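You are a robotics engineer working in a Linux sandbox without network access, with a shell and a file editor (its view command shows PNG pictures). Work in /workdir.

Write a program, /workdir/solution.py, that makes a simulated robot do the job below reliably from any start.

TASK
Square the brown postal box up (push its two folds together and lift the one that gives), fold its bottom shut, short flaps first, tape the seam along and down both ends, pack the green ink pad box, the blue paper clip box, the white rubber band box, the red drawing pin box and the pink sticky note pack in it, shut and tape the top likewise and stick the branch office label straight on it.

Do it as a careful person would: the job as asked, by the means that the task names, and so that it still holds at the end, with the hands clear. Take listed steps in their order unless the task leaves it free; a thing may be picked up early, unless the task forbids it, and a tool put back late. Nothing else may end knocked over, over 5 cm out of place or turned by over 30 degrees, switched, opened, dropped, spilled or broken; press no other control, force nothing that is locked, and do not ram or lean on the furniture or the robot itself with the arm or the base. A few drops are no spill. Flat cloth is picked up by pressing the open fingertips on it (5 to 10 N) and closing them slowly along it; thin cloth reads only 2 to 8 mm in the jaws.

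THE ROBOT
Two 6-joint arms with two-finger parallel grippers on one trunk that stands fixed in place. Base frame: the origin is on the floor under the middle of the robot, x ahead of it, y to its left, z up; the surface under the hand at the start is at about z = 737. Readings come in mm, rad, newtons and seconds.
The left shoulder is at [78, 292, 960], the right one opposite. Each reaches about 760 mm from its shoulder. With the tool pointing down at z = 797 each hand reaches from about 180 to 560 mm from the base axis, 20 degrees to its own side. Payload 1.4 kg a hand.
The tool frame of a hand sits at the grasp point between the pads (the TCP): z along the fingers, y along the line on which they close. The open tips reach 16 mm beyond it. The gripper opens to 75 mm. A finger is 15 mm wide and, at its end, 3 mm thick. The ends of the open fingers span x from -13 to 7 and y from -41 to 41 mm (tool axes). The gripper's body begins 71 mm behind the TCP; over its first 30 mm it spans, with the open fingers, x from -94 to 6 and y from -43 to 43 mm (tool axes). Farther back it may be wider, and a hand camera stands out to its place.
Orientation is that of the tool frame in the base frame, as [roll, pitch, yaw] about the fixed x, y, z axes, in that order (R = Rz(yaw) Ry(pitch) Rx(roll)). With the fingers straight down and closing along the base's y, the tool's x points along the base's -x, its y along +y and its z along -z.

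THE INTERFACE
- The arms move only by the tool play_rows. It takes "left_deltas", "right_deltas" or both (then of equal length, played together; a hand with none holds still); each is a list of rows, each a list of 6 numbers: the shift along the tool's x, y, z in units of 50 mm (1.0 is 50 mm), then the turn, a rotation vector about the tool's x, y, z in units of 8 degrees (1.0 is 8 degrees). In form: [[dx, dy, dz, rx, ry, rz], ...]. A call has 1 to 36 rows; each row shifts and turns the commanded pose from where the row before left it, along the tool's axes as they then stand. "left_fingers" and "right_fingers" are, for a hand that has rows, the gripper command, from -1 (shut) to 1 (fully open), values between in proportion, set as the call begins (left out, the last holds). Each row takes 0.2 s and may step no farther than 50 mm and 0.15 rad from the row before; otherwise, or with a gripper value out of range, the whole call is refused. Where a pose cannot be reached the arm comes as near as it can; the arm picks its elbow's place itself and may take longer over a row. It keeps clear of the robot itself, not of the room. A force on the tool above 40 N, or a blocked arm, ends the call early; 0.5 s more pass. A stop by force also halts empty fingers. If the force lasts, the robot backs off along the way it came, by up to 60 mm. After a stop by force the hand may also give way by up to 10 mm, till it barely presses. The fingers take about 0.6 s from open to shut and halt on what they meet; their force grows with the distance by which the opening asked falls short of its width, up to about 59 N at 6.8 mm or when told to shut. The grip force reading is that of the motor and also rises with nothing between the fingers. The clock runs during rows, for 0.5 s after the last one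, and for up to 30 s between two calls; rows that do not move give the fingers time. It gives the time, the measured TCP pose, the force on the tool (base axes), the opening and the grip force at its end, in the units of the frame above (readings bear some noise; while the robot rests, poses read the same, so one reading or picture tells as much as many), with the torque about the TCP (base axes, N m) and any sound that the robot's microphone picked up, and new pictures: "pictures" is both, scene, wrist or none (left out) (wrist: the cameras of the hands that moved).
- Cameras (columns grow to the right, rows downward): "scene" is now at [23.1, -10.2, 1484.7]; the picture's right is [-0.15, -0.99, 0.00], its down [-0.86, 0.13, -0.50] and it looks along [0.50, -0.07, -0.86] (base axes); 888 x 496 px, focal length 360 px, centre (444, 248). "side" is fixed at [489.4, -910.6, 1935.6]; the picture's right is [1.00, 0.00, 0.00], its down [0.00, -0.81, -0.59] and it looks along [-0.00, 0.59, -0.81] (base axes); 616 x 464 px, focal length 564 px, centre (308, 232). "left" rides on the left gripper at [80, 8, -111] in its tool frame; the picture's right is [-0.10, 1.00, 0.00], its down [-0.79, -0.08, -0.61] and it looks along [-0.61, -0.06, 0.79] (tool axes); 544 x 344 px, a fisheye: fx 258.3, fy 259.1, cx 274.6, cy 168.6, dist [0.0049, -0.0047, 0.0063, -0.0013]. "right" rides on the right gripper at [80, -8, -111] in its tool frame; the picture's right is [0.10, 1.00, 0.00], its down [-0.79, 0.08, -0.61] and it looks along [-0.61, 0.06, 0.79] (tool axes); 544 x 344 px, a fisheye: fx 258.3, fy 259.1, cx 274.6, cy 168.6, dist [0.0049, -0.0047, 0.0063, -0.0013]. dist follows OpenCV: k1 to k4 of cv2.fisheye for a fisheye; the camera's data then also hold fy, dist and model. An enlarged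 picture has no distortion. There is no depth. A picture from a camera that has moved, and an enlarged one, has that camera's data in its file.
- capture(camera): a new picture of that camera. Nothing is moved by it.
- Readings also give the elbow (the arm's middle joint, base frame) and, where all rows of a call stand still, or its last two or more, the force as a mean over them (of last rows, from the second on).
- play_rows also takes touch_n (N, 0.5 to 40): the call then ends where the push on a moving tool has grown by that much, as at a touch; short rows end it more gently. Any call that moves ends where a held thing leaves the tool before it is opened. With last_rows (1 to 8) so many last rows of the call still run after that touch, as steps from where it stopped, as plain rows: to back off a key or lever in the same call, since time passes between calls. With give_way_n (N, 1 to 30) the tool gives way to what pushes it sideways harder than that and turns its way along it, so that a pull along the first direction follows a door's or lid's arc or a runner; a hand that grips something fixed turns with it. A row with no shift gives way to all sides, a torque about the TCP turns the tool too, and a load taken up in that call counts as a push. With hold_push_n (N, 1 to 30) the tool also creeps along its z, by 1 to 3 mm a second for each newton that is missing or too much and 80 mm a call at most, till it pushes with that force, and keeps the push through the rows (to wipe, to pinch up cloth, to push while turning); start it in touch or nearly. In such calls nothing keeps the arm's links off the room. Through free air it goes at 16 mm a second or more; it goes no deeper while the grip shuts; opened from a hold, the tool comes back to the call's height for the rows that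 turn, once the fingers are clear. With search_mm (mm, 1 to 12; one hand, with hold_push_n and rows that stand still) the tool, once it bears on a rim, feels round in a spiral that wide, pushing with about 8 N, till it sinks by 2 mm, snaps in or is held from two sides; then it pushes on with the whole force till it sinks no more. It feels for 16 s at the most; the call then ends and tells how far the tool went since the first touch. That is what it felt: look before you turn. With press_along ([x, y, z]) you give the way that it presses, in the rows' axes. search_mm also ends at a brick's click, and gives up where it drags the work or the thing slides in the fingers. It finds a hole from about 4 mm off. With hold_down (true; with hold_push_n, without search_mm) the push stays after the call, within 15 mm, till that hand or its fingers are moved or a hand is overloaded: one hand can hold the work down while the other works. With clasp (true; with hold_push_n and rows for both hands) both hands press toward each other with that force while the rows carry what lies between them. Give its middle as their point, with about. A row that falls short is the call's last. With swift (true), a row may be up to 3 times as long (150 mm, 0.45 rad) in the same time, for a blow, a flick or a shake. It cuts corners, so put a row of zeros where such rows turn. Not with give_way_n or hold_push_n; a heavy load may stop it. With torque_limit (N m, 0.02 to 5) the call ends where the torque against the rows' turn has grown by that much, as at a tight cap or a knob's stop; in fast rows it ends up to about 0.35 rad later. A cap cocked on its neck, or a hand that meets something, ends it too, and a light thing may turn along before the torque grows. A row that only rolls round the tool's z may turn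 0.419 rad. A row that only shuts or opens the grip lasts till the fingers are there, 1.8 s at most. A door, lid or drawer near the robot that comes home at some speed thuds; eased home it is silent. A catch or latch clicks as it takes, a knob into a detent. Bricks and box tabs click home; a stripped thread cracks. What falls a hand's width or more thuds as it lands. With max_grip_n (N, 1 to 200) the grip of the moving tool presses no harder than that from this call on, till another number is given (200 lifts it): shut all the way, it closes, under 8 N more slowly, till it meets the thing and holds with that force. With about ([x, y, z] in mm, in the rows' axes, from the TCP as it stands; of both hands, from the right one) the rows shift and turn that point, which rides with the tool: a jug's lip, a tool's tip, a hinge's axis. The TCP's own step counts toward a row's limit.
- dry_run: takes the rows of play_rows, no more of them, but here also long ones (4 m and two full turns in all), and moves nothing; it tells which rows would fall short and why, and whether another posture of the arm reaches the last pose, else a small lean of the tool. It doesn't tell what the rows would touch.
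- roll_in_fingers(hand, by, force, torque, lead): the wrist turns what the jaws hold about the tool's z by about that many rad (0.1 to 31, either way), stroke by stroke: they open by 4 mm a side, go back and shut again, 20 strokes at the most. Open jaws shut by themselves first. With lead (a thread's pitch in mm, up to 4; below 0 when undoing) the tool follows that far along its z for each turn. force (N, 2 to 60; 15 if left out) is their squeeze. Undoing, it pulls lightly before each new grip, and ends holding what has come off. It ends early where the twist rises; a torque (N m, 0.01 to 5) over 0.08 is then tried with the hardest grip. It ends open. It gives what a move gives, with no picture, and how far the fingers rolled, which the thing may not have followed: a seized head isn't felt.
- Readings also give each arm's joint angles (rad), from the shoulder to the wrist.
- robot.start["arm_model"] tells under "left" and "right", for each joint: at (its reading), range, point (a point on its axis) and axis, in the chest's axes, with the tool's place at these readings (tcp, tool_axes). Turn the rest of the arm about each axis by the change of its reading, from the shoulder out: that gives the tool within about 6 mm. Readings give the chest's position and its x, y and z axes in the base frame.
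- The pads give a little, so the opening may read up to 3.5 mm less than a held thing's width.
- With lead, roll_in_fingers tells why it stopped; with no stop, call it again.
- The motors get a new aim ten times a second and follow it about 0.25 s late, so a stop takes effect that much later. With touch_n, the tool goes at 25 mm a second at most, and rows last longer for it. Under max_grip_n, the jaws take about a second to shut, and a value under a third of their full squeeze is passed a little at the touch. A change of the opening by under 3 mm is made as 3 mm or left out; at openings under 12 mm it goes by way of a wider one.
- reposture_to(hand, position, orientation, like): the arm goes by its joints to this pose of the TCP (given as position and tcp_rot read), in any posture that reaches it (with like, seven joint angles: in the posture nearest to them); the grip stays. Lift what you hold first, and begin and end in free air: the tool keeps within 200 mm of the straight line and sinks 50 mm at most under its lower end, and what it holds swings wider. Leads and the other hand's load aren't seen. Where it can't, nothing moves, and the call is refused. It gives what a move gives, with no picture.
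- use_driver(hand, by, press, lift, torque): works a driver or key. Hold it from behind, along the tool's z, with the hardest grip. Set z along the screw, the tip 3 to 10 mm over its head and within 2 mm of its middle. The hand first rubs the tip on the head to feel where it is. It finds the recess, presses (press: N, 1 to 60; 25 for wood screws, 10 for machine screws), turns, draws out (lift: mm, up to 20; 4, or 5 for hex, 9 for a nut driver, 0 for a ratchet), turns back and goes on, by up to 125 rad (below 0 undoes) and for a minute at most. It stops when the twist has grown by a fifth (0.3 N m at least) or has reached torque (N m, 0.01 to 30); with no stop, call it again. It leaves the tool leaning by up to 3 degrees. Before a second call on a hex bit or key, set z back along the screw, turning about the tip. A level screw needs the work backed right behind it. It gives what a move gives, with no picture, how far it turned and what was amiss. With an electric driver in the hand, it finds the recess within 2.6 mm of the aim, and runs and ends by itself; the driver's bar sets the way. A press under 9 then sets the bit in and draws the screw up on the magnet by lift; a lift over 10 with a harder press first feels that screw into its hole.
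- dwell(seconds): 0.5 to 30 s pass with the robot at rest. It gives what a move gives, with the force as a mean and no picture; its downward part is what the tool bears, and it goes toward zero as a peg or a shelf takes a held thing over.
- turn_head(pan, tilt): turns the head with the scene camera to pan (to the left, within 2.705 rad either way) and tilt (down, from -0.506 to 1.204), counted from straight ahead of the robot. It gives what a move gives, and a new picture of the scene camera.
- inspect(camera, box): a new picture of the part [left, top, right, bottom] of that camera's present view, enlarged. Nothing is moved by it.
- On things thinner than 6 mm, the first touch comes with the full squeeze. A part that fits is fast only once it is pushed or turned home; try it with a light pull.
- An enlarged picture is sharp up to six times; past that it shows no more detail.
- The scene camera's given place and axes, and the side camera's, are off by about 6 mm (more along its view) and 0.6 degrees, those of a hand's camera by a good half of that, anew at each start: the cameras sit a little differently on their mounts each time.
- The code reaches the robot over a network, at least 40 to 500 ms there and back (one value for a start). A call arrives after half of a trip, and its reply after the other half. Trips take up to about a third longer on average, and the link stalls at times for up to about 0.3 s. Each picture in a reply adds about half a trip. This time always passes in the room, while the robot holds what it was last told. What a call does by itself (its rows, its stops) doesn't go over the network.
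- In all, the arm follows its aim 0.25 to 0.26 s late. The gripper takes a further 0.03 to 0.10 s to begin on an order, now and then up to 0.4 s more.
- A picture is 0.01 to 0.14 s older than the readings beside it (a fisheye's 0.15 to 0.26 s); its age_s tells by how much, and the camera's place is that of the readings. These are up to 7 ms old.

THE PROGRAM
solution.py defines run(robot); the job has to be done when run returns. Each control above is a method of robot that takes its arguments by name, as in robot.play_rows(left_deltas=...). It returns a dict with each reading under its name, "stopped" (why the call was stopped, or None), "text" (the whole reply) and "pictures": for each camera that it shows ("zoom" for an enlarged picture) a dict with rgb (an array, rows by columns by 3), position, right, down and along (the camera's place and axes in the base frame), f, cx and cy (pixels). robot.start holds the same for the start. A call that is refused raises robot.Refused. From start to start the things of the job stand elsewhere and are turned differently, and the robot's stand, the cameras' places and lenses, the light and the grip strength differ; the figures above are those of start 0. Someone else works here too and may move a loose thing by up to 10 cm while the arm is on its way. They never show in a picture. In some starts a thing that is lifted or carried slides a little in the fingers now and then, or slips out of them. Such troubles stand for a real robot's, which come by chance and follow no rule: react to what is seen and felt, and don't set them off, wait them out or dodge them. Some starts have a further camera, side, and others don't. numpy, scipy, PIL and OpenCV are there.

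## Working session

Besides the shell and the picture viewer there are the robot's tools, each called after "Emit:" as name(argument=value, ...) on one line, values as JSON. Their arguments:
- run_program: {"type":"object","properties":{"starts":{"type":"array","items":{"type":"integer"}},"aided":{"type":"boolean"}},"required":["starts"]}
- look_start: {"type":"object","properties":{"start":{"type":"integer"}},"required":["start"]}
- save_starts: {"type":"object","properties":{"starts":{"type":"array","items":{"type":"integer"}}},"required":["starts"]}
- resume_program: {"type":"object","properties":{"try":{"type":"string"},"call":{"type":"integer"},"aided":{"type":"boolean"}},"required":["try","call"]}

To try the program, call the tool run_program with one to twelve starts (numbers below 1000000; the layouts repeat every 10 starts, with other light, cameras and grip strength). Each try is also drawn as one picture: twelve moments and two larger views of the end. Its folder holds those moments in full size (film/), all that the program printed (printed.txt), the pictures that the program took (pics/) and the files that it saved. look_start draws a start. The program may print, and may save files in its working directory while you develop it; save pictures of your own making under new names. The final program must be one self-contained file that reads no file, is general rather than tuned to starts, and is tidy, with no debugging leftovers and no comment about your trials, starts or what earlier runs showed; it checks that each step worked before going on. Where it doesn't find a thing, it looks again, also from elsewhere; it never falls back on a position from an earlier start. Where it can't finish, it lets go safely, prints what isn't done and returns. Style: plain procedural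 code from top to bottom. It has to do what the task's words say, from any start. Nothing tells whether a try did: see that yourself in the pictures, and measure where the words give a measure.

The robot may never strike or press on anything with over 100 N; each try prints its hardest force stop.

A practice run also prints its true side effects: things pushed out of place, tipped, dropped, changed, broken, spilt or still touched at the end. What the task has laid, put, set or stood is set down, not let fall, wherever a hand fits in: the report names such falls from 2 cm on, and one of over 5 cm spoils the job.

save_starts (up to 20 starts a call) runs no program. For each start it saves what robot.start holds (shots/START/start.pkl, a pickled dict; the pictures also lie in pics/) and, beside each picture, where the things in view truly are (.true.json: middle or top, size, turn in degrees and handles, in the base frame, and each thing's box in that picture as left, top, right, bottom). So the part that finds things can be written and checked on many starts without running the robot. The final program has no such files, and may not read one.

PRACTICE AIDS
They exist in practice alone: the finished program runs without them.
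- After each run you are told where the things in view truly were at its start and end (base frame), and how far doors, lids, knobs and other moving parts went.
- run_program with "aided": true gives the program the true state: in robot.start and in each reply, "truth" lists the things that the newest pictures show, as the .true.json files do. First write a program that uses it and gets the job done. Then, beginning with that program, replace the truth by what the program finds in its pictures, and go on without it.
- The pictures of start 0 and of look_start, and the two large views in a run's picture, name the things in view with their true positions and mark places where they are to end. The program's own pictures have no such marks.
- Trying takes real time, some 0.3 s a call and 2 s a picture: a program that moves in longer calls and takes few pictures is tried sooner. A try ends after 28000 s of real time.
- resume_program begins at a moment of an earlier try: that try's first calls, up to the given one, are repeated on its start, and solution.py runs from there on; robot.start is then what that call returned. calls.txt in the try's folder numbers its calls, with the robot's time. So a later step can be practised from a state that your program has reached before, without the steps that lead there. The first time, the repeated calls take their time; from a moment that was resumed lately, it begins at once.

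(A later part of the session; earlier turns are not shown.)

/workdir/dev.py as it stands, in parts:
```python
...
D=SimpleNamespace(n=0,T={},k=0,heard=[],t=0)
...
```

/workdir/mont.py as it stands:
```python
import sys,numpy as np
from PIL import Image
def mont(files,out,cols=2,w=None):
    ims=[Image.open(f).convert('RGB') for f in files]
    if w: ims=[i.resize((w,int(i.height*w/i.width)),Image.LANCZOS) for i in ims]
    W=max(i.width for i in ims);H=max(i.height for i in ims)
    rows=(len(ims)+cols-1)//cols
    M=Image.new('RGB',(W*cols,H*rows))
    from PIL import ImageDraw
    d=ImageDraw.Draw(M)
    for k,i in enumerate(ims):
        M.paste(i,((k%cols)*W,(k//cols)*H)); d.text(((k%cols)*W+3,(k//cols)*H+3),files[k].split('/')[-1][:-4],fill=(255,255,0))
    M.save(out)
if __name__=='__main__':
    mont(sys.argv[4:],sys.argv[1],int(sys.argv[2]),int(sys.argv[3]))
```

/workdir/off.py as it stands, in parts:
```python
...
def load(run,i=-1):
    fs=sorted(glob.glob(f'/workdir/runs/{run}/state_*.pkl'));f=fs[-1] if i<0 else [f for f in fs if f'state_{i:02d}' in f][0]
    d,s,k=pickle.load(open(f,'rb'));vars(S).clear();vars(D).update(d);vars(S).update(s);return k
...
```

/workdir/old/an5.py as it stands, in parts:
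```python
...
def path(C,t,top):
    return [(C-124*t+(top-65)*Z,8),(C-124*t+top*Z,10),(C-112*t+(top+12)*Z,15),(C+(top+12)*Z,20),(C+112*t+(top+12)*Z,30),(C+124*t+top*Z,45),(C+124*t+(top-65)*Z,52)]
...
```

```bash
cd /workdir; cat exp.py; ls runs
```

```text
from dev import *
def setup(steps): return steps
000_s1
000_s4
000_s8
000_s9
002_start6
003_start6
004_start16
004_start3
004_start6
005_start6
006_start6
007_start6
008_start6
009_start6
010_start6
011_start6
012_start6
013_start6
014_start6
015_start6
016_start6
017_start6
018_start6
019_start6
020_start6
021_start6
022_start6
023_start6
024_start6
025_start6
026_start6
027_start6
028_start6
029_start6
030_start6
031_start6
032_start6
033_start6
034_start6
035_start6
036_start6
037_start0
038_start1
038_start4
038_start8
038_start9
```

View /workdir/start0/pics/000_scene.png

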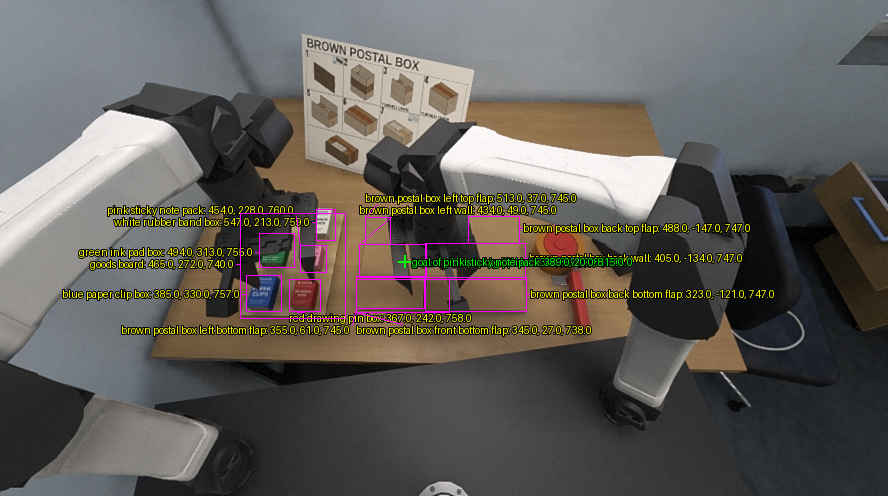

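View /workdir/start0/pics/000_side.png

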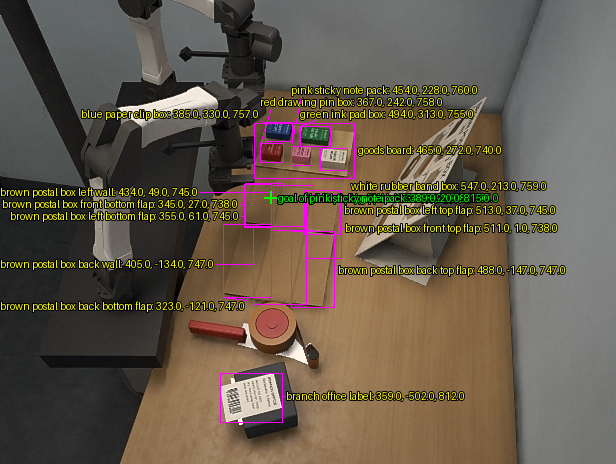

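```bash
cd /workdir && for n in 007 009 010 016 018 022 031; do echo "#### $n"; cat runs/${n}_start6/exp.txt; done
```

```text
#### 007
from lib import *
def run(robot):
    init(robot,('005_start6',5))
    tz=742;u=rot(Z,-87)@X;w=np.cross(Z,u)   # u to the right, w away
    L=A(453,29,tz)-110*u-15*u;P=L+220*u
    S.v.update(L=L,P=P,u=u,w=w)
    RL=frame(-Z*np.cos(.55)+u*np.sin(.55),x=-w);RR=frame(-Z*np.cos(.4)-u*np.sin(.4),x=-w)
    go(5,left=tip(L-4*u-5*Z,RL),right=tip(P+150*u-5*Z,RR));show('touch')
    press(right=-4*Z);show('table',['right']);z0=pose('right')[0][2]-S.des['right'][0][2]-5
    press(right=0*Z)
    for dz in (3,5,7,9,11):
        go(5,right=tip(P+156*u+(z0+dz)*Z,RR));settle('right');go(2,right=tip(P+150*u+(z0+dz)*Z,RR));show(f'h{dz}',['right'])
        press(left=22*u-2*Z,right=-22*u);show('sq')
        go(3,right=tip(P+150*u+(z0+dz+15)*Z,RR));show('lift',['right'])
        r=robot.inspect(camera='right',box=[200,80,350,175]);S.n+=1;note(r);Image.fromarray(r['pictures']['zoom']['rgb']).save(f'h{dz}_w.png');boxstate('')
        if S.T['back wall']['now']<175: look('open',P);break
        go(5,right=tip(P+150*u+(z0+dz)*Z,RR))
        press(left=-2*Z,right=0*u)
#### 009
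from lib import *
def run(robot):
    init(robot,('008_start6',46))
    L,P,u,w=[S.v[k] for k in 'LPuw']
    def at(a,r=0):
        t=.4+.4*min(a,90)/90;RR=frame(-Z*np.cos(t)-u*np.sin(t),x=-w)
        return tip(P+3*Z+(150+r)*(u*np.cos(np.radians(a))+Z*np.sin(np.radians(a))),RR)
    robot.dwell(seconds=30);S.n+=1
    play({'right':[at(a,-3) for a in np.linspace(90,20,12)[1:]]},bias={'right':np.zeros(6)});look('back',P+50*Z,cams=['scene'])
    play({'right':[at(a,-8) for a in np.linspace(20,90,12)[1:]]});look('again',P+50*Z,cams=['scene'])
    press(right=-6*Z-2*u);show('p')
    p,R=S.des['left'];go(left=(p-70*u+60*Z,R),bias={'left':np.zeros(6)});look('free',P+50*Z,cams=['scene'])
    a0=90
    for a1 in (110,130):
        play({'right':[at(a,-8) for a in np.linspace(a0,a1,8)[1:]]});show(f'arc{a1}',['right']);look(f'c{a1}',P+50*Z,cams=['scene']);a0=a1
    play({'right':[at(a,0) for a in np.linspace(a0,50,12)[1:]]},bias={'right':np.zeros(6)});look('back2',P+50*Z,cams=['scene'])
#### 010
from lib import *
def run(robot):
    init(robot,('009_start6',58))
    L,P,u,w=[S.v[k] for k in 'LPuw']
    def at(a,r=0):
        t=.4+.4*min(a,90)/90-.5*max(a-130,0)/60;RR=frame(-Z*np.cos(t)-u*np.sin(t),x=-w)
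        return tip(P+3*Z+(150+r)*(u*np.cos(np.radians(a))+Z*np.sin(np.radians(a))),RR)
    a0=130
    for a1 in (150,170):
        play({'right':[at(a,-8) for a in np.linspace(a0,a1,8)[1:]]});show(f'arc{a1}',['right']);look(f'c{a1}',P+50*Z,cams=['scene']);a0=a1
    play({'right':[at(a,30*(a0-a)/(a0-100)) for a in np.linspace(a0,100,12)[1:]]},bias={'right':np.zeros(6)});look('back2',P+50*Z)
#### 016
from lib import *
def run(robot):
    init(robot,('010_start6',65))
    tz=742;u=hv(-87);w=np.cross(Z,u);C=A(454.5,48.5,820.5);B=np.c_[u,w,Z]
    p,R=S.des['right'];go(right=(p+120*u+40*Z,R));p,R=S.des['left'];go(left=(p+200*Z,R))
    go(left=(A(330,260,1000),frame(-Z+.4*X,x=-X)))
    gp=A(-10,-104,80);gR=rot(X,-20)@frame(A(-sn(25),cs(25),0),x=A(cs(25),sn(25),0))
    H=A(0,-45.5,76.7);T=lambda C,B,b=0:(C+B@gp,B@rot(X,b)@gR)
    p,R=T(C,B);pre=p-45*w
    go(right=(pre+40*u+110*Z,R),right_fingers=.3);go(right=(pre,R));settle('right');go(10,right=(p,R));settle('right');show('at',['right'])
    look('at',p,100)
    play({'right':[(p,R)]*5},right_fingers=-1,max_grip_n=25);show('grip',['right'])
    C1=A(430,-40,tz+121.5)
    def K(s,lift):
        Bk=rot(Z,-93*s)@rot(u,-90*s)@B;c=C+(C1-C)*s;c[2]=tz+121.5*sn(90*s)+78.5*cs(90*s)+lift
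        return T(c,Bk,20*s)
    play({'right':chain('right',[K(s,20) for s in np.linspace(0,1,11)],15,5)});look('air',C1+40*Z)
    go(8,right=K(1,0));settle('right');show('down',['right']);look('down',C1+40*Z)
#### 018
from lib import *
def run(robot):
    init(robot,('016_start6',81))
    tz=742;u=hv(-87);w=np.cross(Z,u);C=A(454.5,48.5,820.5);B=np.c_[u,w,Z]
    gp=A(-10,-104,80);gR=rot(X,-20)@frame(A(-sn(25),cs(25),0),x=A(cs(25),sn(25),0))
    T=lambda C,B,b=0:(C+B@gp,B@rot(X,b)@gR)
    C1=A(375,-40,tz+121.5)
    def K(s,lift):
        Bk=rot(Z,-3*s)@rot(u,-90*s)@B;c=C+(C1-C)*s;c[2]=tz+121.5*sn(90*s)+78.5*cs(90*s)+lift
        return T(c,Bk,20*s)
    play({'right':chain('right',[K(s,12) for s in np.linspace(0,1,11)],15,5)})
    go(8,right=K(1,-4));p,R=S.des['right'];play({'right':[(p,R)]*3},right_fingers=-.3);go(right=(p+45*Z-20*Y,rot(Y,-15)@R))
    look('stood',C1,170,['side'])
    def at(h,a):
        s=SG[h];d=s*Y;H=C1-111.7*d+41.5*Z
        return tip(H+60*(Z*cs(a)+d*sn(a))+5*(Z*sn(a)-d*cs(a)),frame(-Z+.65*d+.35*X,x=-X))
    go(**{h:(at(h,-20)[0]+50*Z,at(h,-20)[1]) for h in BASE},left_fingers=-1,right_fingers=-1);go(**{h:at(h,-20) for h in BASE});a0=-20
    for a1 in (20,45,90,115,140):
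        play({h:[at(h,a) for a in np.linspace(a0,a1,12)]+[at(h,a1)]*2 for h in BASE});show(f'{a1}');look(f'f{a1}',C1+40*Z,150,['side'])
        play({h:[at(h,a) for a in np.linspace(a1,-5,8)]+[at(h,-5)]*2 for h in BASE});a0=-5;zoom('side',C1,150);boxstate('rel')
    look('end',C1+40*Z,150,['side'])
#### 022
from lib import *
def run(robot):
    init(robot,('018_start6',86))
    C=A(378,-42,863.3);lam=66
    def at(h,a,g=75,f=0,r=60,rho=15,e=30):
        d=SG[h]*Y;H=C-111.7*d+41.5*Z+(76.7-e)*X;nn=Z*sn(a)-d*cs(a);dn=sn(rho)*X-cs(rho)*Z
        R=frame(cs(lam)*dn+sn(lam)*d,x=-d);o=A(0,-np.sign(R[2,1])*(g/2+2),16)
        return (*tip(H+r*(Z*cs(a)+d*sn(a))+5*nn,R,o),-f*nn,o)
    go(**{h:(at(h,-20)[0]+45*Z,at(h,-20)[1]) for h in BASE},left_fingers=1,right_fingers=1,max_grip_n=200);go(**{h:at(h,-20)[:2] for h in BASE})
    play({h:[at(h,a,75,np.interp(a,[-20,-5,15,90],[0,0,5,7]),np.interp(a,[20,90],[60,42])) for a in np.linspace(-20,97,16)]+[at(h,97,75,7,42)]*2 for h in BASE});show('short');look('s1',C+50*Z,150,['side'])
    k0=(75,15,30)
    for k in ((50,15,28),(25,22,18),(25,42,16),(20,62,14),(8,62,14)):
        play({h:[at(h,97,k[0],7,42,rho,e) for _,rho,e in np.linspace(k0,k,5)[1:]]+[at(h,97,k[0],7,42,*k[1:])] for h in BASE},left_fingers=k[0]/37.5-1,right_fingers=k[0]/37.5-1);show(f'g{k}');look(f'g{k[0]}_{k[1]}',C+50*Z,150,['side']);k0=k
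    look('end',C+50*Z,150,['scene'])
#### 031
from lib import *
def run(robot):
    init(robot,('022_start6',101))
    C=A(383,-39,863.3);t=-Y;n=X
    def fork(h,rho,r,out,lam,f=0):
        d=SG[h]*Y;dn=sn(rho)*X-cs(rho)*Z
        return (*tip(C-(70+out)*d+45.5*Z+76.7*X-r*dn,frame(cs(lam)*dn+sn(lam)*d,x=dn)),-f*Z)
    def fp(s,a,r,off,u):
        d=-s*n;return C+u*t+76.7*s*n+45.5*Z+r*(Z*cs(a)+d*sn(a))+off*(Z*sn(a)-d*cs(a))
    nn=lambda s,a:Z*sn(a)+s*n*cs(a)
    play({'left':[fork('left',*k) for k in np.linspace((62,16,0,66,5),(60,28,16,80,4),6)]},left_fingers=-.7)
    play({'left':[fork('left',60,28,16,80,4)]*3,'right':[fork('right',60,18,0,66,2)]*3},left_fingers=-1,right_fingers=-.55)
    play({'right':[fork('right',58,20,o,66) for o in (10,25,45,70)]});show('out',['left']);C,_=seebox('out',C,-90)
    L=S.des['left'];L0=pose('left')[0]
    RR=frame(-sn(40)*Z+cs(40)*hv(50),x=-Z)
    near=lambda a:tip(fp(-1,a,np.interp(a,[30,90],[65,50]),6,np.interp(a,[40,90],[-50,0])),RR)
    play({'right':chain('right',[(A(290,-220,980),RR),(near(-25)[0]-100*Y-15*X,RR),near(-20)],30,7)},right_fingers=-1)
    K=[(a,np.interp(a,[-10,0,10,50,90],[0,5,8,8,14])) for a in np.linspace(-20,90,20)];F=lambda a,f:-f*nn(-1,np.interp(a,[10,80,90],[0,70,90]))
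    play({'right':[(*near(a),F(a,f)) for a,f in K],'left':[(*L,-4*Z-n*(F(a,f)@n)) for a,f in K]});show('near');C,_=seebox('near',C,-90)
    play({'left':[fork('left',*k) for k in ((50,28,18,80),(38,30,25,80),(32,32,45,75),(32,35,70,75))]},left_fingers=-.3);C,_=seebox('lout',C,-90)
    RL=frame(-sn(40)*Z+cs(40)*hv(-70),x=-Z);o=A(0,39,16)
    far=lambda a,f=0:(*tip(fp(1,a,np.interp(a,[30,90],[62,42]),6,-85),RL,o),-f*nn(1,np.interp(a,[30,90],[35,90])),o if a<88 else A(0,0,16))
    play({'left':chain('left',[(far(12)[0]+70*Y+20*Z,RL),(far(12)[0]+20*Z,RL),far(12)[:2]],25,7)},left_fingers=1);look('over',C+50*Z,150,['side'])
    K=[(a,np.interp(a,[25,60,85,90],[0,7,10,15])) for a in np.linspace(12,90,14)]
    play({'left':[far(*k) for k in K],'right':[(*S.des['right'],-14*Z-n*(far(*k)[2]@n)) for k in K]});show('far');C,_=seebox('far',C,-90)
    p,R=S.des['right'];play({'left':[(*S.des['left'],-20*Z,A(0,0,16))]*5,'right':[(p+k*(20*Z-25*Y),R) for k in range(5)]});show('held',['left']);C,_=seebox('held',C,-90)
```

```bash
cd /workdir && for n in 007 009 010 022 031; do echo "#### $n"; cut -c1-230 runs/${n}_start6/out.txt | head -40; done
```

```text
#### 007
6 touch l p [447.5 162.4 753.7] dp [ 1.7 -3.8  3.1] dq [ 0.2 -0.2 -0.2 -0.2 -0.7  0.5] F [0.8, -0.4, 1.4] gap 0.0
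6 touch r p [ 465.6 -229.9  756.8] dp [-0.5 -8.   5.1] dq [-0.4 -1.   0.1  1.   1.9  0.2] F [-0.5, -3.4, 4.2] gap 0.0
7 table r p [ 465.7 -229.   755.9] dp [-0.4 -7.1  4.2] dq [-0.4 -0.8  0.1  0.8  1.5  0. ] F [0.6, -3.1, 6.6] gap 0.0
14 h3 r p [ 463.  -224.2  757.4] dp [-3.1 -2.3 -1.5] dq [-0.3  0.1  0.4  0.3  0.  -0.4] F [-1.6, -0.1, 0.5] gap 0.0
15 sq l p [446.  154.9 755.4] dp [  0.2 -11.3   4.8] dq [ 0.8 -0.2  0.  -0.6 -2.1  0.6] F [-1.1, 18.0, 2.0] gap 0.0
15 sq r p [ 461.  -212.2  759.1] dp [-5.1  9.7  0.2] dq [ 1.   0.1  0.4  0.3 -1.   0.8] F [-1.7, -17.3, 0.2] gap 0.0
16 lift r p [ 460.  -212.   769.8] dp [-6.1  9.9 -4.1] dq [ 1.   0.6  0.5 -0.  -1.   0.9] F [0.0, -18.8, -1.6] gap 0.0
17  inside [416.0, 45.0, 823.0] -88.0  rbf=0 lbf=0 bw=178 rw=2 lw=2 rtf=0 ltf=0
25 h5 r p [ 463.7 -224.   760.4] dp [-2.4 -2.1 -0.5] dq [-0.3  0.1  0.1  0.4  0.  -0.3] F [2.3, 0.0, -0.3] gap 0.0
26 sq l p [445.1 155.1 755.1] dp [ -0.7 -11.1   4.5] dq [ 0.6 -0.2  0.4 -1.  -2.8  0.6] F [-3.3, 18.8, 3.7] gap 0.0
26 sq r p [ 459.9 -211.7  759.6] dp [-6.2 10.2 -1.3] dq [ 0.8 -0.1  1.1 -0.5 -1.4  1.1] F [1.3, -20.5, -0.9] gap 0.0
27 lift r p [ 460.  -211.5  774.8] dp [-6.1 10.4 -1.1] dq [ 0.8  0.4  0.4  0.5 -1.4  1.3] F [1.4, -17.8, -1.1] gap 0.0
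28  inside [416.0, 46.0, 826.0] -88.0  rbf=0 lbf=0 bw=178 rw=2 lw=2 rtf=0 ltf=0
33 h7 r p [ 467.4 -221.4  763.8] dp [1.3 0.5 0.9] dq [ 0.   0.2 -0.7  0.4 -0.1 -0.1] F [2.5, 0.2, -1.6] gap 0.0
34 sq l p [445.2 155.7 755.2] dp [ -0.6 -10.5   4.6] dq [ 0.5 -0.2  0.4 -1.  -2.8  0.6] F [-1.7, 17.0, 2.8] gap 0.0
34 sq r p [ 465.6 -211.8  764.7] dp [-0.5 10.1  1.8] dq [ 0.9  0.1 -0.4  0.2 -1.1  1. ] F [4.5, -18.6, 0.1] gap 0.0
35 lift r p [ 461.8 -211.3  775.3] dp [-4.3 10.6 -2.6] dq [ 1.   0.7 -0.2  0.3 -1.1  1.2] F [1.4, -17.3, -1.9] gap 0.0
36  inside [415.0, 44.0, 821.0] -88.0  rbf=0 lbf=0 bw=174 rw=5 lw=5 rtf=0 ltf=0
38 open inside [415.0, 44.0, 821.0] -88.0  rbf=0 lbf=0 bw=174 rw=5 lw=5 rtf=0 ltf=0
calls 38
#### 009
49 back inside [407.0, 44.0, 824.0] -86.0  rbf=0 lbf=0 bw=156 rw=23 lw=23 rtf=0 ltf=0
51 again inside [408.0, 42.0, 825.0] -86.0  rbf=0 lbf=0 bw=88 rw=91 lw=91 rtf=0 ltf=0 btf=0
52 p l p [446.  168.4 757.3] dp [ 0.4 -1.4  8.7] dq [-0.1 -1.   0.3  0.5 -1.1  0.7] F [-0.8, 1.3, 5.1] gap 0.0
52 p r p [457.1 -72.6 907.7] dp [-1.5  4.7  9.6] dq [ 0.1 -0.5 -0.2  0.3 -1.9  0.6] F [2.2, -1.4, 7.4] gap 0.0
54 free inside [408.0, 45.0, 820.0] -85.0  rbf=0 lbf=0 bw=90 rw=89 lw=89 rtf=0 ltf=0
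55 arc110 r p [452.  -16.6 898.5] dp [-4.  12.2  8.9] dq [ 1.  -0.2 -0.4 -0.6 -2.3  0.3] F [-2.3, 0.4, 5.4] gap 0.0
56 c110 inside [408.0, 45.0, 820.0] -85.0  rbf=0 lbf=0 bw=68 rw=112 lw=112 rtf=0 ltf=0
57 arc130 r p [448.4  21.7 867.9] dp [-5.4  7.9  3. ] dq [ 0.9  0.  -0.2 -0.2 -1.2 -0.2] F [-4.2, -3.1, 6.4] gap 0.0
58 c130 inside [411.0, 30.0, 820.0] -85.0  rbf=0 lbf=0 bw=45 rw=135 lw=135 rtf=0 ltf=0
60 back2 inside [415.0, 7.0, 820.0] -85.0  bbf=0 rbf=0 lbf=0 bw=116 rw=63 lw=63 rtf=0 ltf=0 btf=0
calls 60
#### 010
59 arc150 r p [455.   43.1 867.6] dp [ 3.  -4.4 38.7] dq [-1.6 -3.5 -0.3  2.4 -4.3 -0.3] F [-4.5, -11.8, 15.9] gap 0.0
60 c150 inside [419.0, 47.0, 820.0] -85.0  rbf=0 lbf=0 bw=45 rw=135 lw=135 rtf=0 ltf=1
61 arc170 r p [457.5  56.9 866.3] dp [ 6.5 -9.7 82.4] dq [-3.  -7.4 -1.9  7.3 -7.  -0.9] F [-4.1, -16.7, 27.1] gap 0.0
62 c170 inside [422.0, 58.0, 820.0] -86.0  rbf=0 lbf=0 bw=45 rw=135 lw=135 rtf=0 ltf=2 btf=0
65 back2 inside [415.0, 46.0, 820.0] -87.0  bbf=0 rbf=0 lbf=0 bw=89 rw=90 lw=90 rtf=0 ltf=1 btf=0
calls 65
#### 022
89 short l p [456.1  44.4 912.4] dp [-5.1  2.4 -8.8] dq [0.1 0.4 0.1 2.  1.  0.2] F [-0.5, 1.4, 9.1] gap 74.8
89 short r p [ 455.9 -128.3  913.7] dp [-5.3 -2.3 -7.5] dq [-0.   0.5 -0.   2.1  1.   0.1] F [0.4, 0.9, 8.3] gap 74.6
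90 s1 [380.5 -40.3 863.3] yaw -89 w [  0.1   0.1 -57.3]  bb=-1 lb=110 rb=112 lt=1 rt=0 rw=87
91 g(50, 15, 28) l p [447.   44.7 910.3] dp [-4.1  2.7 -7.6] dq [-0.1  0.4  0.2  1.7  0.5 -0.3] F [0.4, -1.2, 5.5] gap 49.6
91 g(50, 15, 28) r p [ 447.5 -128.5  911.8] dp [-3.6 -2.5 -6.1] dq [ 0.   0.5 -0.4  2.1  0.9  0.1] F [0.1, 0.5, 6.5] gap 49.6
92 g50_15 [383.5 -40.3 863. ] yaw -89 w [  0.1   0.1 -57.3]  bb=3 lb=109 rb=111 lt=1 rt=0 rw=87
93 g(25, 22, 18) l p [440.7  44.8 909.6] dp [-7.   2.8 -6.5] dq [-0.2 -0.  -0.   2.7 -0.1  1. ] F [2.4, -1.8, 6.8] gap 24.8
93 g(25, 22, 18) r p [ 442.2 -128.4  912.4] dp [-5.5 -2.4 -3.7] dq [-0.1  0.  -0.4  2.9  0.6  0.6] F [3.1, 0.8, 8.2] gap 24.9
94 g25_22 [375.4 -39.8 863. ] yaw -89 w [  0.1   0.1 -57.3]  bb=14 lb=108 rb=109 lt=1 rt=0 rw=87
95 g(25, 42, 16) l p [440.9  44.4 917.9] dp [-4.2  2.4 -1.3] dq [-0.1 -0.8  0.2  1.9 -0.   1.1] F [1.9, -1.4, 6.9] gap 24.6
95 g(25, 42, 16) r p [ 441.4 -127.2  921.6] dp [-3.7 -1.2  2.4] dq [-0.3 -0.9 -0.1  2.1 -0.7  0.6] F [-0.4, -1.9, 10.3] gap 24.4
96 g25_42 [379.4 -39.8 863.3] yaw -89 w [  0.    0.1 -57.3]  bb=33 lb=103 rb=104 lt=1 rt=0 rw=87
97 g(20, 62, 14) l p [444.5  46.  921.5] dp [3.9 4.  3.2] dq [-0.5 -0.3  0.  -0.4  0.7  0.2] F [1.1, -0.2, 10.3] gap 19.9
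97 g(20, 62, 14) r p [ 443.3 -127.3  926.3] dp [ 2.7 -1.3  8. ] dq [-0.3 -0.6 -0.1 -1.4 -0.3  0.2] F [-1.9, -2.6, 12.8] gap 20.2
98 g20_62 [386.  -39.3 863. ] yaw -89 w [  0.1   0.1 -57.3]  bb=51 lb=88 rb=89 lt=1 rt=0 rw=87
99 g(8, 62, 14) l p [442.8  46.3 915.7] dp [5.  4.3 2.7] dq [-0.4 -0.2  0.1 -0.5  1.  -0. ] F [0.2, 0.0, 9.7] gap 7.4
99 g(8, 62, 14) r p [ 441.7 -127.7  920.9] dp [ 3.9 -1.7  7.9] dq [-0.3 -0.1  0.1 -2.3  0.2 -0.7] F [-2.4, -3.3, 12.9] gap 8.3
100 g8_62 [387.  -39.3 863. ] yaw -89 w [  0.1   0.1 -57.3]  bb=60 lb=88 rb=88 lt=1 rt=0 rw=87
101 end [387.  -39.3 863. ] yaw -89 w [  0.1   0.1 -57.3]  bb=60 lb=88 rb=88 lt=1 rt=0 rw=87
calls 101
#### 031
104 out l p [435.3  63.8 921.2] dp [ 2.3  1.  -3. ] dq [-0.3  0.6 -0.5  0.3  0.1  1.6] F [-0.5, -0.6, 3.9] gap 2.8
105 out [383.  -39.  863.3] yaw -90 w [ -0.   -0.  -57.3]  bb=60 fb=-1 lb=86 rb=88 lt=1 rt=0 rw=87
107 near l p [434.7  64.1 920.9] dp [ 1.7  1.3 -3.3] dq [-0.3  0.6 -0.6  0.5 -0.4  1.3] F [0.1, -1.2, 3.1] gap 2.8
107 near r p [350.1 -49.  928. ] dp [ 1.7 -0.6  2.9] dq [-0.  -0.6  0.4 -0.6  0.3 -0.3] F [0.1, 0.8, 15.0] gap 0.0
108 near [381.7 -45.  863.3] yaw -88 w [  0.1   0.  -57.3]  bb=60 fb=90 lb=90 rb=90 bt=1 ft=0 lt=1 rw=92
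110 lout [381.1 -45.2 863.3] yaw -89 w [  0.1  -0.1 -57.3]  bb=30 fb=90 lb=90 rb=90 ft=1 lt=1 rw=92
112 over [381.  -45.3 863.3] yaw -89 w [ -0.1  -0.1 -57.3]  bb=30 fb=90 lb=90 rb=90 ft=1 rw=92
113 far l p [370.1  36.9 922.2] dp [-4.9 -1.1 -2.9] dq [ 0.1  0.3  0.1  0.7 -0.9  0.6] F [0.3, -0.7, 17.0] gap 75.0
113 far r p [352.2 -51.1 928. ] dp [ 3.8 -2.7  2.9] dq [-0.5 -0.6  0.6 -1.   0.2 -0.8] F [0.7, 0.5, 14.5] gap 0.0
114 far [379.8 -45.2 863.2] yaw -89 w [  0.2  -0.1 -57.3]  bb=90 fb=90 lb=90 rb=90 ft=1 lt=1 rw=92
115 held l p [367.9  36.9 916. ] dp [-7.1 -1.1 -9.1] dq [ 0.3  0.9  0.5  0.2 -0.8  0.9] F [1.2, -1.6, 20.9] gap 75.0
116 held [379.7 -45.  863.2] yaw -89 w [  0.1  -0.  -57.3]  bb=90 fb=90 lb=90 rb=90 lt=1 rw=92
calls 116
```

```bash
cd /workdir && for n in 032 035 036; do echo "#### $n"; cat runs/${n}_start6/exp.txt; done; grep -n "def gun_grip" -A8 lib.py; grep -n "def frame" -A6 lib.py; grep -n "def tip" -A3 lib.py; cut -c1-200 runs/036_start6/out.txt | head -40
```

```text
#### 032
from lib import *
def gun():
    t=S.T.get('red tape gun') if S.T.get('red tape gun',{'n':0})['n']>S.n-3 else dict(centre=(426,-311,771),yaw=60);print(' gun',t);return A(*t['centre']),t['yaw']
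def run(robot):
    init(robot,('031_start6',116))
    G=A(447,-336,771);Rg=rot(Z,2);g=gun_grip(10);p,R=G+Rg@g[0],Rg@g[1]
    play({'right':chain('right',[(A(340,-260,980),frame(-Z+.4*hv(20),x=-X)),(p+100*Z,R),(p+40*Z,R)],30,6)},right_fingers=.3)
    go(12,right=(p,R));settle('right',tol=2);go(right=(p,R),right_fingers=-1,hold=3);show('grip',['right'])
    S.v['loadright']=(4.3,g[1].T@(A(8,-5,0)-g[0]));p2=A(415,-365,p[2]);R2=rot(Z,58)@R
    play({'right':chain('right',[(p+20*Z,R),(p2+20*Z,R2),(p2,R2)],10,5)});S.v['loadright']=None
    play({'right':[(p2,R2)]*3},right_fingers=.3);go(right=(p2+70*Z,R2));look('turned',p2+60*Y,200,['side']);G,yaw=gun()
    Rg=rot(Z,yaw);g=(A(-52,-17.7,-5),frame(A(sn(-5),0,-cs(-5)),x=X));p,R=G+Rg@g[0],Rg@g[1];S.v['g']=g
    play({'right':chain('right',[(p2+70*Z,rot(Z,-60)@R2),(p2+70*Z,rot(Z,-120)@R2),(p+70*Z,R),(p+40*Z,R)],30,8)})
    go(12,right=(p,R));settle('right',tol=2);go(right=(p,R),right_fingers=-1,hold=3);show('grip',['right']);print(joints('right'));look('grip2',p2+60*Y,200,['side'])
    S.v['loadright']=(4.3,g[1].T@(A(8,-5,0)-g[0]));C=A(380,-45,912);t=hv(91)
    T=gun_tool(C-170*t-45*Z,t,0,g)
    play({'right':chain('right',[(p+150*Z,R),(A(400,-330,1040),rot(Y,-30)@rot(Z,20)@R),T],25,5)+[T]});show('ready',['right']);look('ready',C-124*t+40*Z,200);gun()
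#### 035
from lib import *
def run(robot):
    init(robot,('032_start6',128))
    g=S.v['g'];C=A(380,-45,911);t=hv(91);O=0*Z;L=S.des['left'];p,R=S.des['right'];at=g[1].T@(ROLLER-g[0])
    S.v['loadright']=(4.3,g[1].T@(A(8,-5,0)-g[0]))
    T=gun_tool(C-170*t-50*Z,t,0,g)
    go(right=(p+110*Z,R),hold=0);P=jchain('right',[(-18,-5,120,20,85,90),(-15,-15,130,-10,75,10),T]);print([(a+b@at).round().tolist() for a,b in P[::4]]);play({'right':P+[T]})
    K=lambda u,z,phi,F=O:(C+u*t+z*Z,phi,F)
    k0=K(-170,-50,0)
    for i,k in enumerate([K(-140,-55,0),K(-130,-55,0),K(-124,-55,0),K(-124,-55,0,3*t)]+[K(-124,z,0,3*t) for z in(-45,-35,-25,-15,-5,5,15,25,35)]):
        P=gun_path([k0,k],t,g);P+=P[-1:];k0=k;play({'right':P});s=sound()
        zoom('scene',C-112*t-20*Z,70,f's{i}' if i in(3,6,8,10,11,12) else None)
        print(S.n,'des',k[0]-C,'fk',roller(g)-C,'true',gun_true(g)-C,'F',wrist_force('right',at),s)
    boxstate('')
#### 036
from lib import *
def run(robot):
    init(robot,('035_start6',138))
    g=S.v['g'];C=A(380,-45,911);t=hv(91);O=0*Z;L=S.des['left'];at=g[1].T@(ROLLER-g[0]);off=A(0,9,4)
    K=lambda u,z,phi,F=O:(C+off+u*t+z*Z,phi,F)
    S.k=(C-124*t-55*Z,0,3*t)
    def mv(*ks,pic=None,cam='scene',half=70):
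        P=gun_path([S.k,*ks],t,g);P+=P[-1:];S.k=k=ks[-1];play({'right':P});s=sound()
        zoom(cam,k[0]-(half-70)*t,half,pic)
        print(S.n,'des',k[0]-C-off,k[1],'true',gun_true(g)-C,'F',wrist_force('right',at),s);return s
    s=mv(K(-124,-60,0,5*t))+mv(K(-124,-42,0,5*t),pic='s0')
    if not s:
        mv(K(-124,-55,0,O),K(-124,-55,-35,O),K(-124,-55,-35,5*t));mv(K(-124,-35,-35,5*t),pic='s1')
    f=S.k[1]
    mv(K(-124,-12,f,3*t),K(-122,6,f/2,t),K(-112,13,f/3),K(-100,12,0),K(-80,12,0,-2*Z),pic='s2')
    mv(K(15,12,0,-2*Z),pic='s3',half=120)
    p,R=L;play({'left':chain('left',[(p+20*Z,R),(p+80*Z+100*Y,R),(A(330,380,1000),frame(-Z+.5*X,x=-X))],25,6)});zoom('side',C,150,'s4');boxstate('free')
    mv(K(95,12,20,-2*Z),K(112,13,25),K(150,10,35),pic='s5',cam='side',half=130);boxstate('')
    wzoom('left',C+112*t-10*Z,100,'s6')
206:def gun_grip(beta,x=-52): 
207-    b=np.radians(beta);return A(x,-17.7,-5),frame(A(np.sin(b),0,-np.cos(b)),x=-X)
208-def gun_tool(roller,t,phi,grip):
209-    f=np.radians(phi);xg=-Z*np.cos(f)-t*np.sin(f);zg=np.cross(Z,t);Rg=np.c_[xg,np.cross(zg,xg),zg]
210-    return roller+Rg@(grip[0]-ROLLER),Rg@grip[1]
211-
212-def gun_path(keys,t,g,mm=6,deg=3):
213-    """keys: (roller centre, lean, force on the work)"""
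214-    at=g[1].T@(ROLLER-g[0]);P=[]
10:def frame(z,x=None,y=None):
11-    z=unit(z)
12-    if x is not None:
13-        x=unit(x-z*np.dot(x,z)); y=np.cross(z,x)
14-    else:
15-        y=unit(y-z*np.dot(y,z)); x=np.cross(y,z)
16-    return np.c_[x,y,z]
170:def tip(p,R,off=A(0,0,16)): return (np.asarray(p,float)-R@off,R)
171-KP=A(80,80,80,10,10,10)
172-def push(h,t,F,at=A(0,0,12),M=np.zeros(3)):
173-    """joint offsets that make the tool exert F at tool point `at`"""
140 des [   2.2 -124.   -60. ] 0 true [  -4.2 -125.2  -69.4] F [0.1 2.2 0.8] []
142 des [   2.2 -124.   -42. ] 0 true [   2.2 -125.2  -46.7] F [-0.4  2.2  0.1] ['heard: rip']
144 des [  1.4 -80.   12. ] 0 true [  4.2 -78.9  11.4] F [-0.8 -0.4 -1. ] ['heard: rip']
146 des [-0.3 15.  12. ] 0 true [ 4.3 12.7 11. ] F [-0.6 -0.5 -0.8] ['heard: snap, rip, rip, rip']
148 free [380.2 -44.9 863.2] yaw -89 w [  0.1  -0.  -57.3]  bb=90 fb=90 lb=90 rb=90 lt=1 rw=92
150 des [ -2.6 150.   10. ] 35 true [  1.2 152.6  10.8] F [-0.1 -0.5  0.2] ['heard: snap']
150  [380.3 -44.8 863.3] yaw -89 w [  0.2   0.  -57.3]  bb=90 fb=90 lb=90 rb=90 lt=1 rw=92
calls 151
```

```bash
cd /workdir && ls runs/031_start6 runs/036_start6 runs/022_start6 | head -70; python3 mont.py v/a.png 4 380 runs/022_start6/s1*.png runs/022_start6/g8_62*.png runs/031_start6/near*.png runs/031_start6/held*.png
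```

```text
runs/022_start6:
calls.txt
end_scene.pkl
end_scene.png
exp.txt
film
film.png
g20_62_side.pkl
g20_62_side.png
g25_22_side.pkl
g25_22_side.png
g25_42_side.pkl
g25_42_side.png
g50_15_side.pkl
g50_15_side.png
g8_62_side.pkl
g8_62_side.png
out.txt
pics
printed.txt
s1_side.pkl
s1_side.png
solution.py
state.pkl

runs/031_start6:
calls.txt
exp.txt
far_side.pkl
far_side.png
film
film.png
held_side.pkl
held_side.png
lout_side.pkl
lout_side.png
near_side.pkl
near_side.png
out.txt
out_side.pkl
out_side.png
over_side.pkl
over_side.png
pics
printed.txt
solution.py
state.pkl

runs/036_start6:
calls.txt
exp.txt
film
film.png
out.txt
pics
printed.txt
s0.pkl
s0.png
s2.pkl
s2.png
s3.pkl
s3.png
s4.pkl
s4.png
s5.pkl
s5.png
s6.pkl
s6.png
solution.py
state.pkl
```

View /workdir/v/a.png

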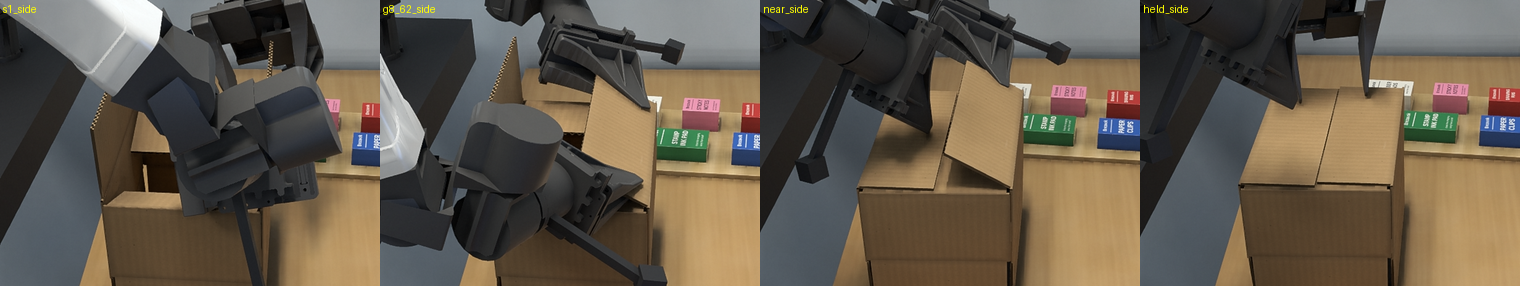

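```bash
cd /workdir && cat > t2.py <<'E'
from off import *
for s in(1,4,8,9):
    load(f'000_s{s}');tz=D.T['goods board']['centre'][2]-4;z=S.points[:,2]-tz
    print(s,tz,len(z),np.histogram(z,np.arange(-15,100,5))[0])
E
python3 t2.py; python3 - <<'E'
import sys;sys.path.insert(0,'/workdir')
from off import *
load('000_s4')
for k,v in D.T.items(): print(k,{a:b for a,b in v.items() if a in('centre','size','yaw','now','top')})
E
```

```text
1 744.0 540 [ 1  2  1  2  7 32  8  4  5 28 56 27  6  3  6  4  4  6 30 12  6 12]
4 730.0 702 [ 1  1  7  8 18 34 17  5 10 25 46 11 14 50 10  1  7 75 17 15 14  6]
8 734.0 620 [ 0  1  1  4 13 27 12  7 35 58 84  8  1 14  5  0  4  7 46 22 13  7]
9 739.0 990 [  0   0   6  18  43  35  12  11  85 131  44  14  15  35   5   7  10  20  26  23  14   7]
green ink pad box {'centre': [468.0, 528.0, 749.0], 'size': [52.0, 84.0, 22.0], 'yaw': -76.0}
inside {'top': [504.0, 235.0, 809.0], 'size': [208.0, 138.0], 'yaw': -80.0}
blue paper clip box {'centre': [361.0, 502.0, 751.0], 'size': [46.0, 72.0, 26.0], 'yaw': -76.0}
white rubber band box {'centre': [555.0, 457.0, 753.0], 'size': [48.0, 70.0, 30.0], 'yaw': -76.0}
red drawing pin box {'centre': [378.0, 414.0, 752.0], 'size': [44.0, 60.0, 28.0], 'yaw': -76.0}
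pink sticky note pack {'centre': [463.0, 435.0, 754.0], 'size': [40.0, 52.0, 32.0], 'yaw': -76.0}
branch office label {'centre': [691.0, -254.0, 805.0], 'size': [76.0, 114.0, 0.0], 'yaw': -83.0}
back bottom flap {'centre': [485.0, 80.0, 741.0], 'now': 0.0}
right bottom flap {'centre': [495.0, 46.0, 734.0], 'now': -0.0}
front bottom flap {'centre': [461.0, 228.0, 732.0], 'now': 0.0}
left bottom flap {'centre': [459.0, 263.0, 738.0], 'now': 0.0}
back wall {'centre': [568.0, 94.0, 741.0], 'now': 178.0}
goods board {'centre': [457.0, 480.0, 734.0], 'size': [180.0, 270.0, 8.0], 'yaw': -76.0}
left wall {'centre': [537.0, 277.0, 738.0], 'now': 2.0}
red tape gun {'centre': [603.0, -110.0, 759.0], 'size': [307.0, 125.0, 58.0], 'yaw': 15.0}
back top flap {'centre': [651.0, 108.0, 741.0], 'now': 0.0}
front top flap {'centre': [626.0, 256.0, 732.0], 'now': 0.0}
left top flap {'centre': [616.0, 290.0, 738.0], 'now': 0.0}
right wall {'centre': [574.0, 59.0, 734.0], 'now': 2.0}
label feeder {'centre': [717.0, -250.0, 768.0], 'size': [120.0, 118.0, 75.0], 'yaw': -83.0}
```

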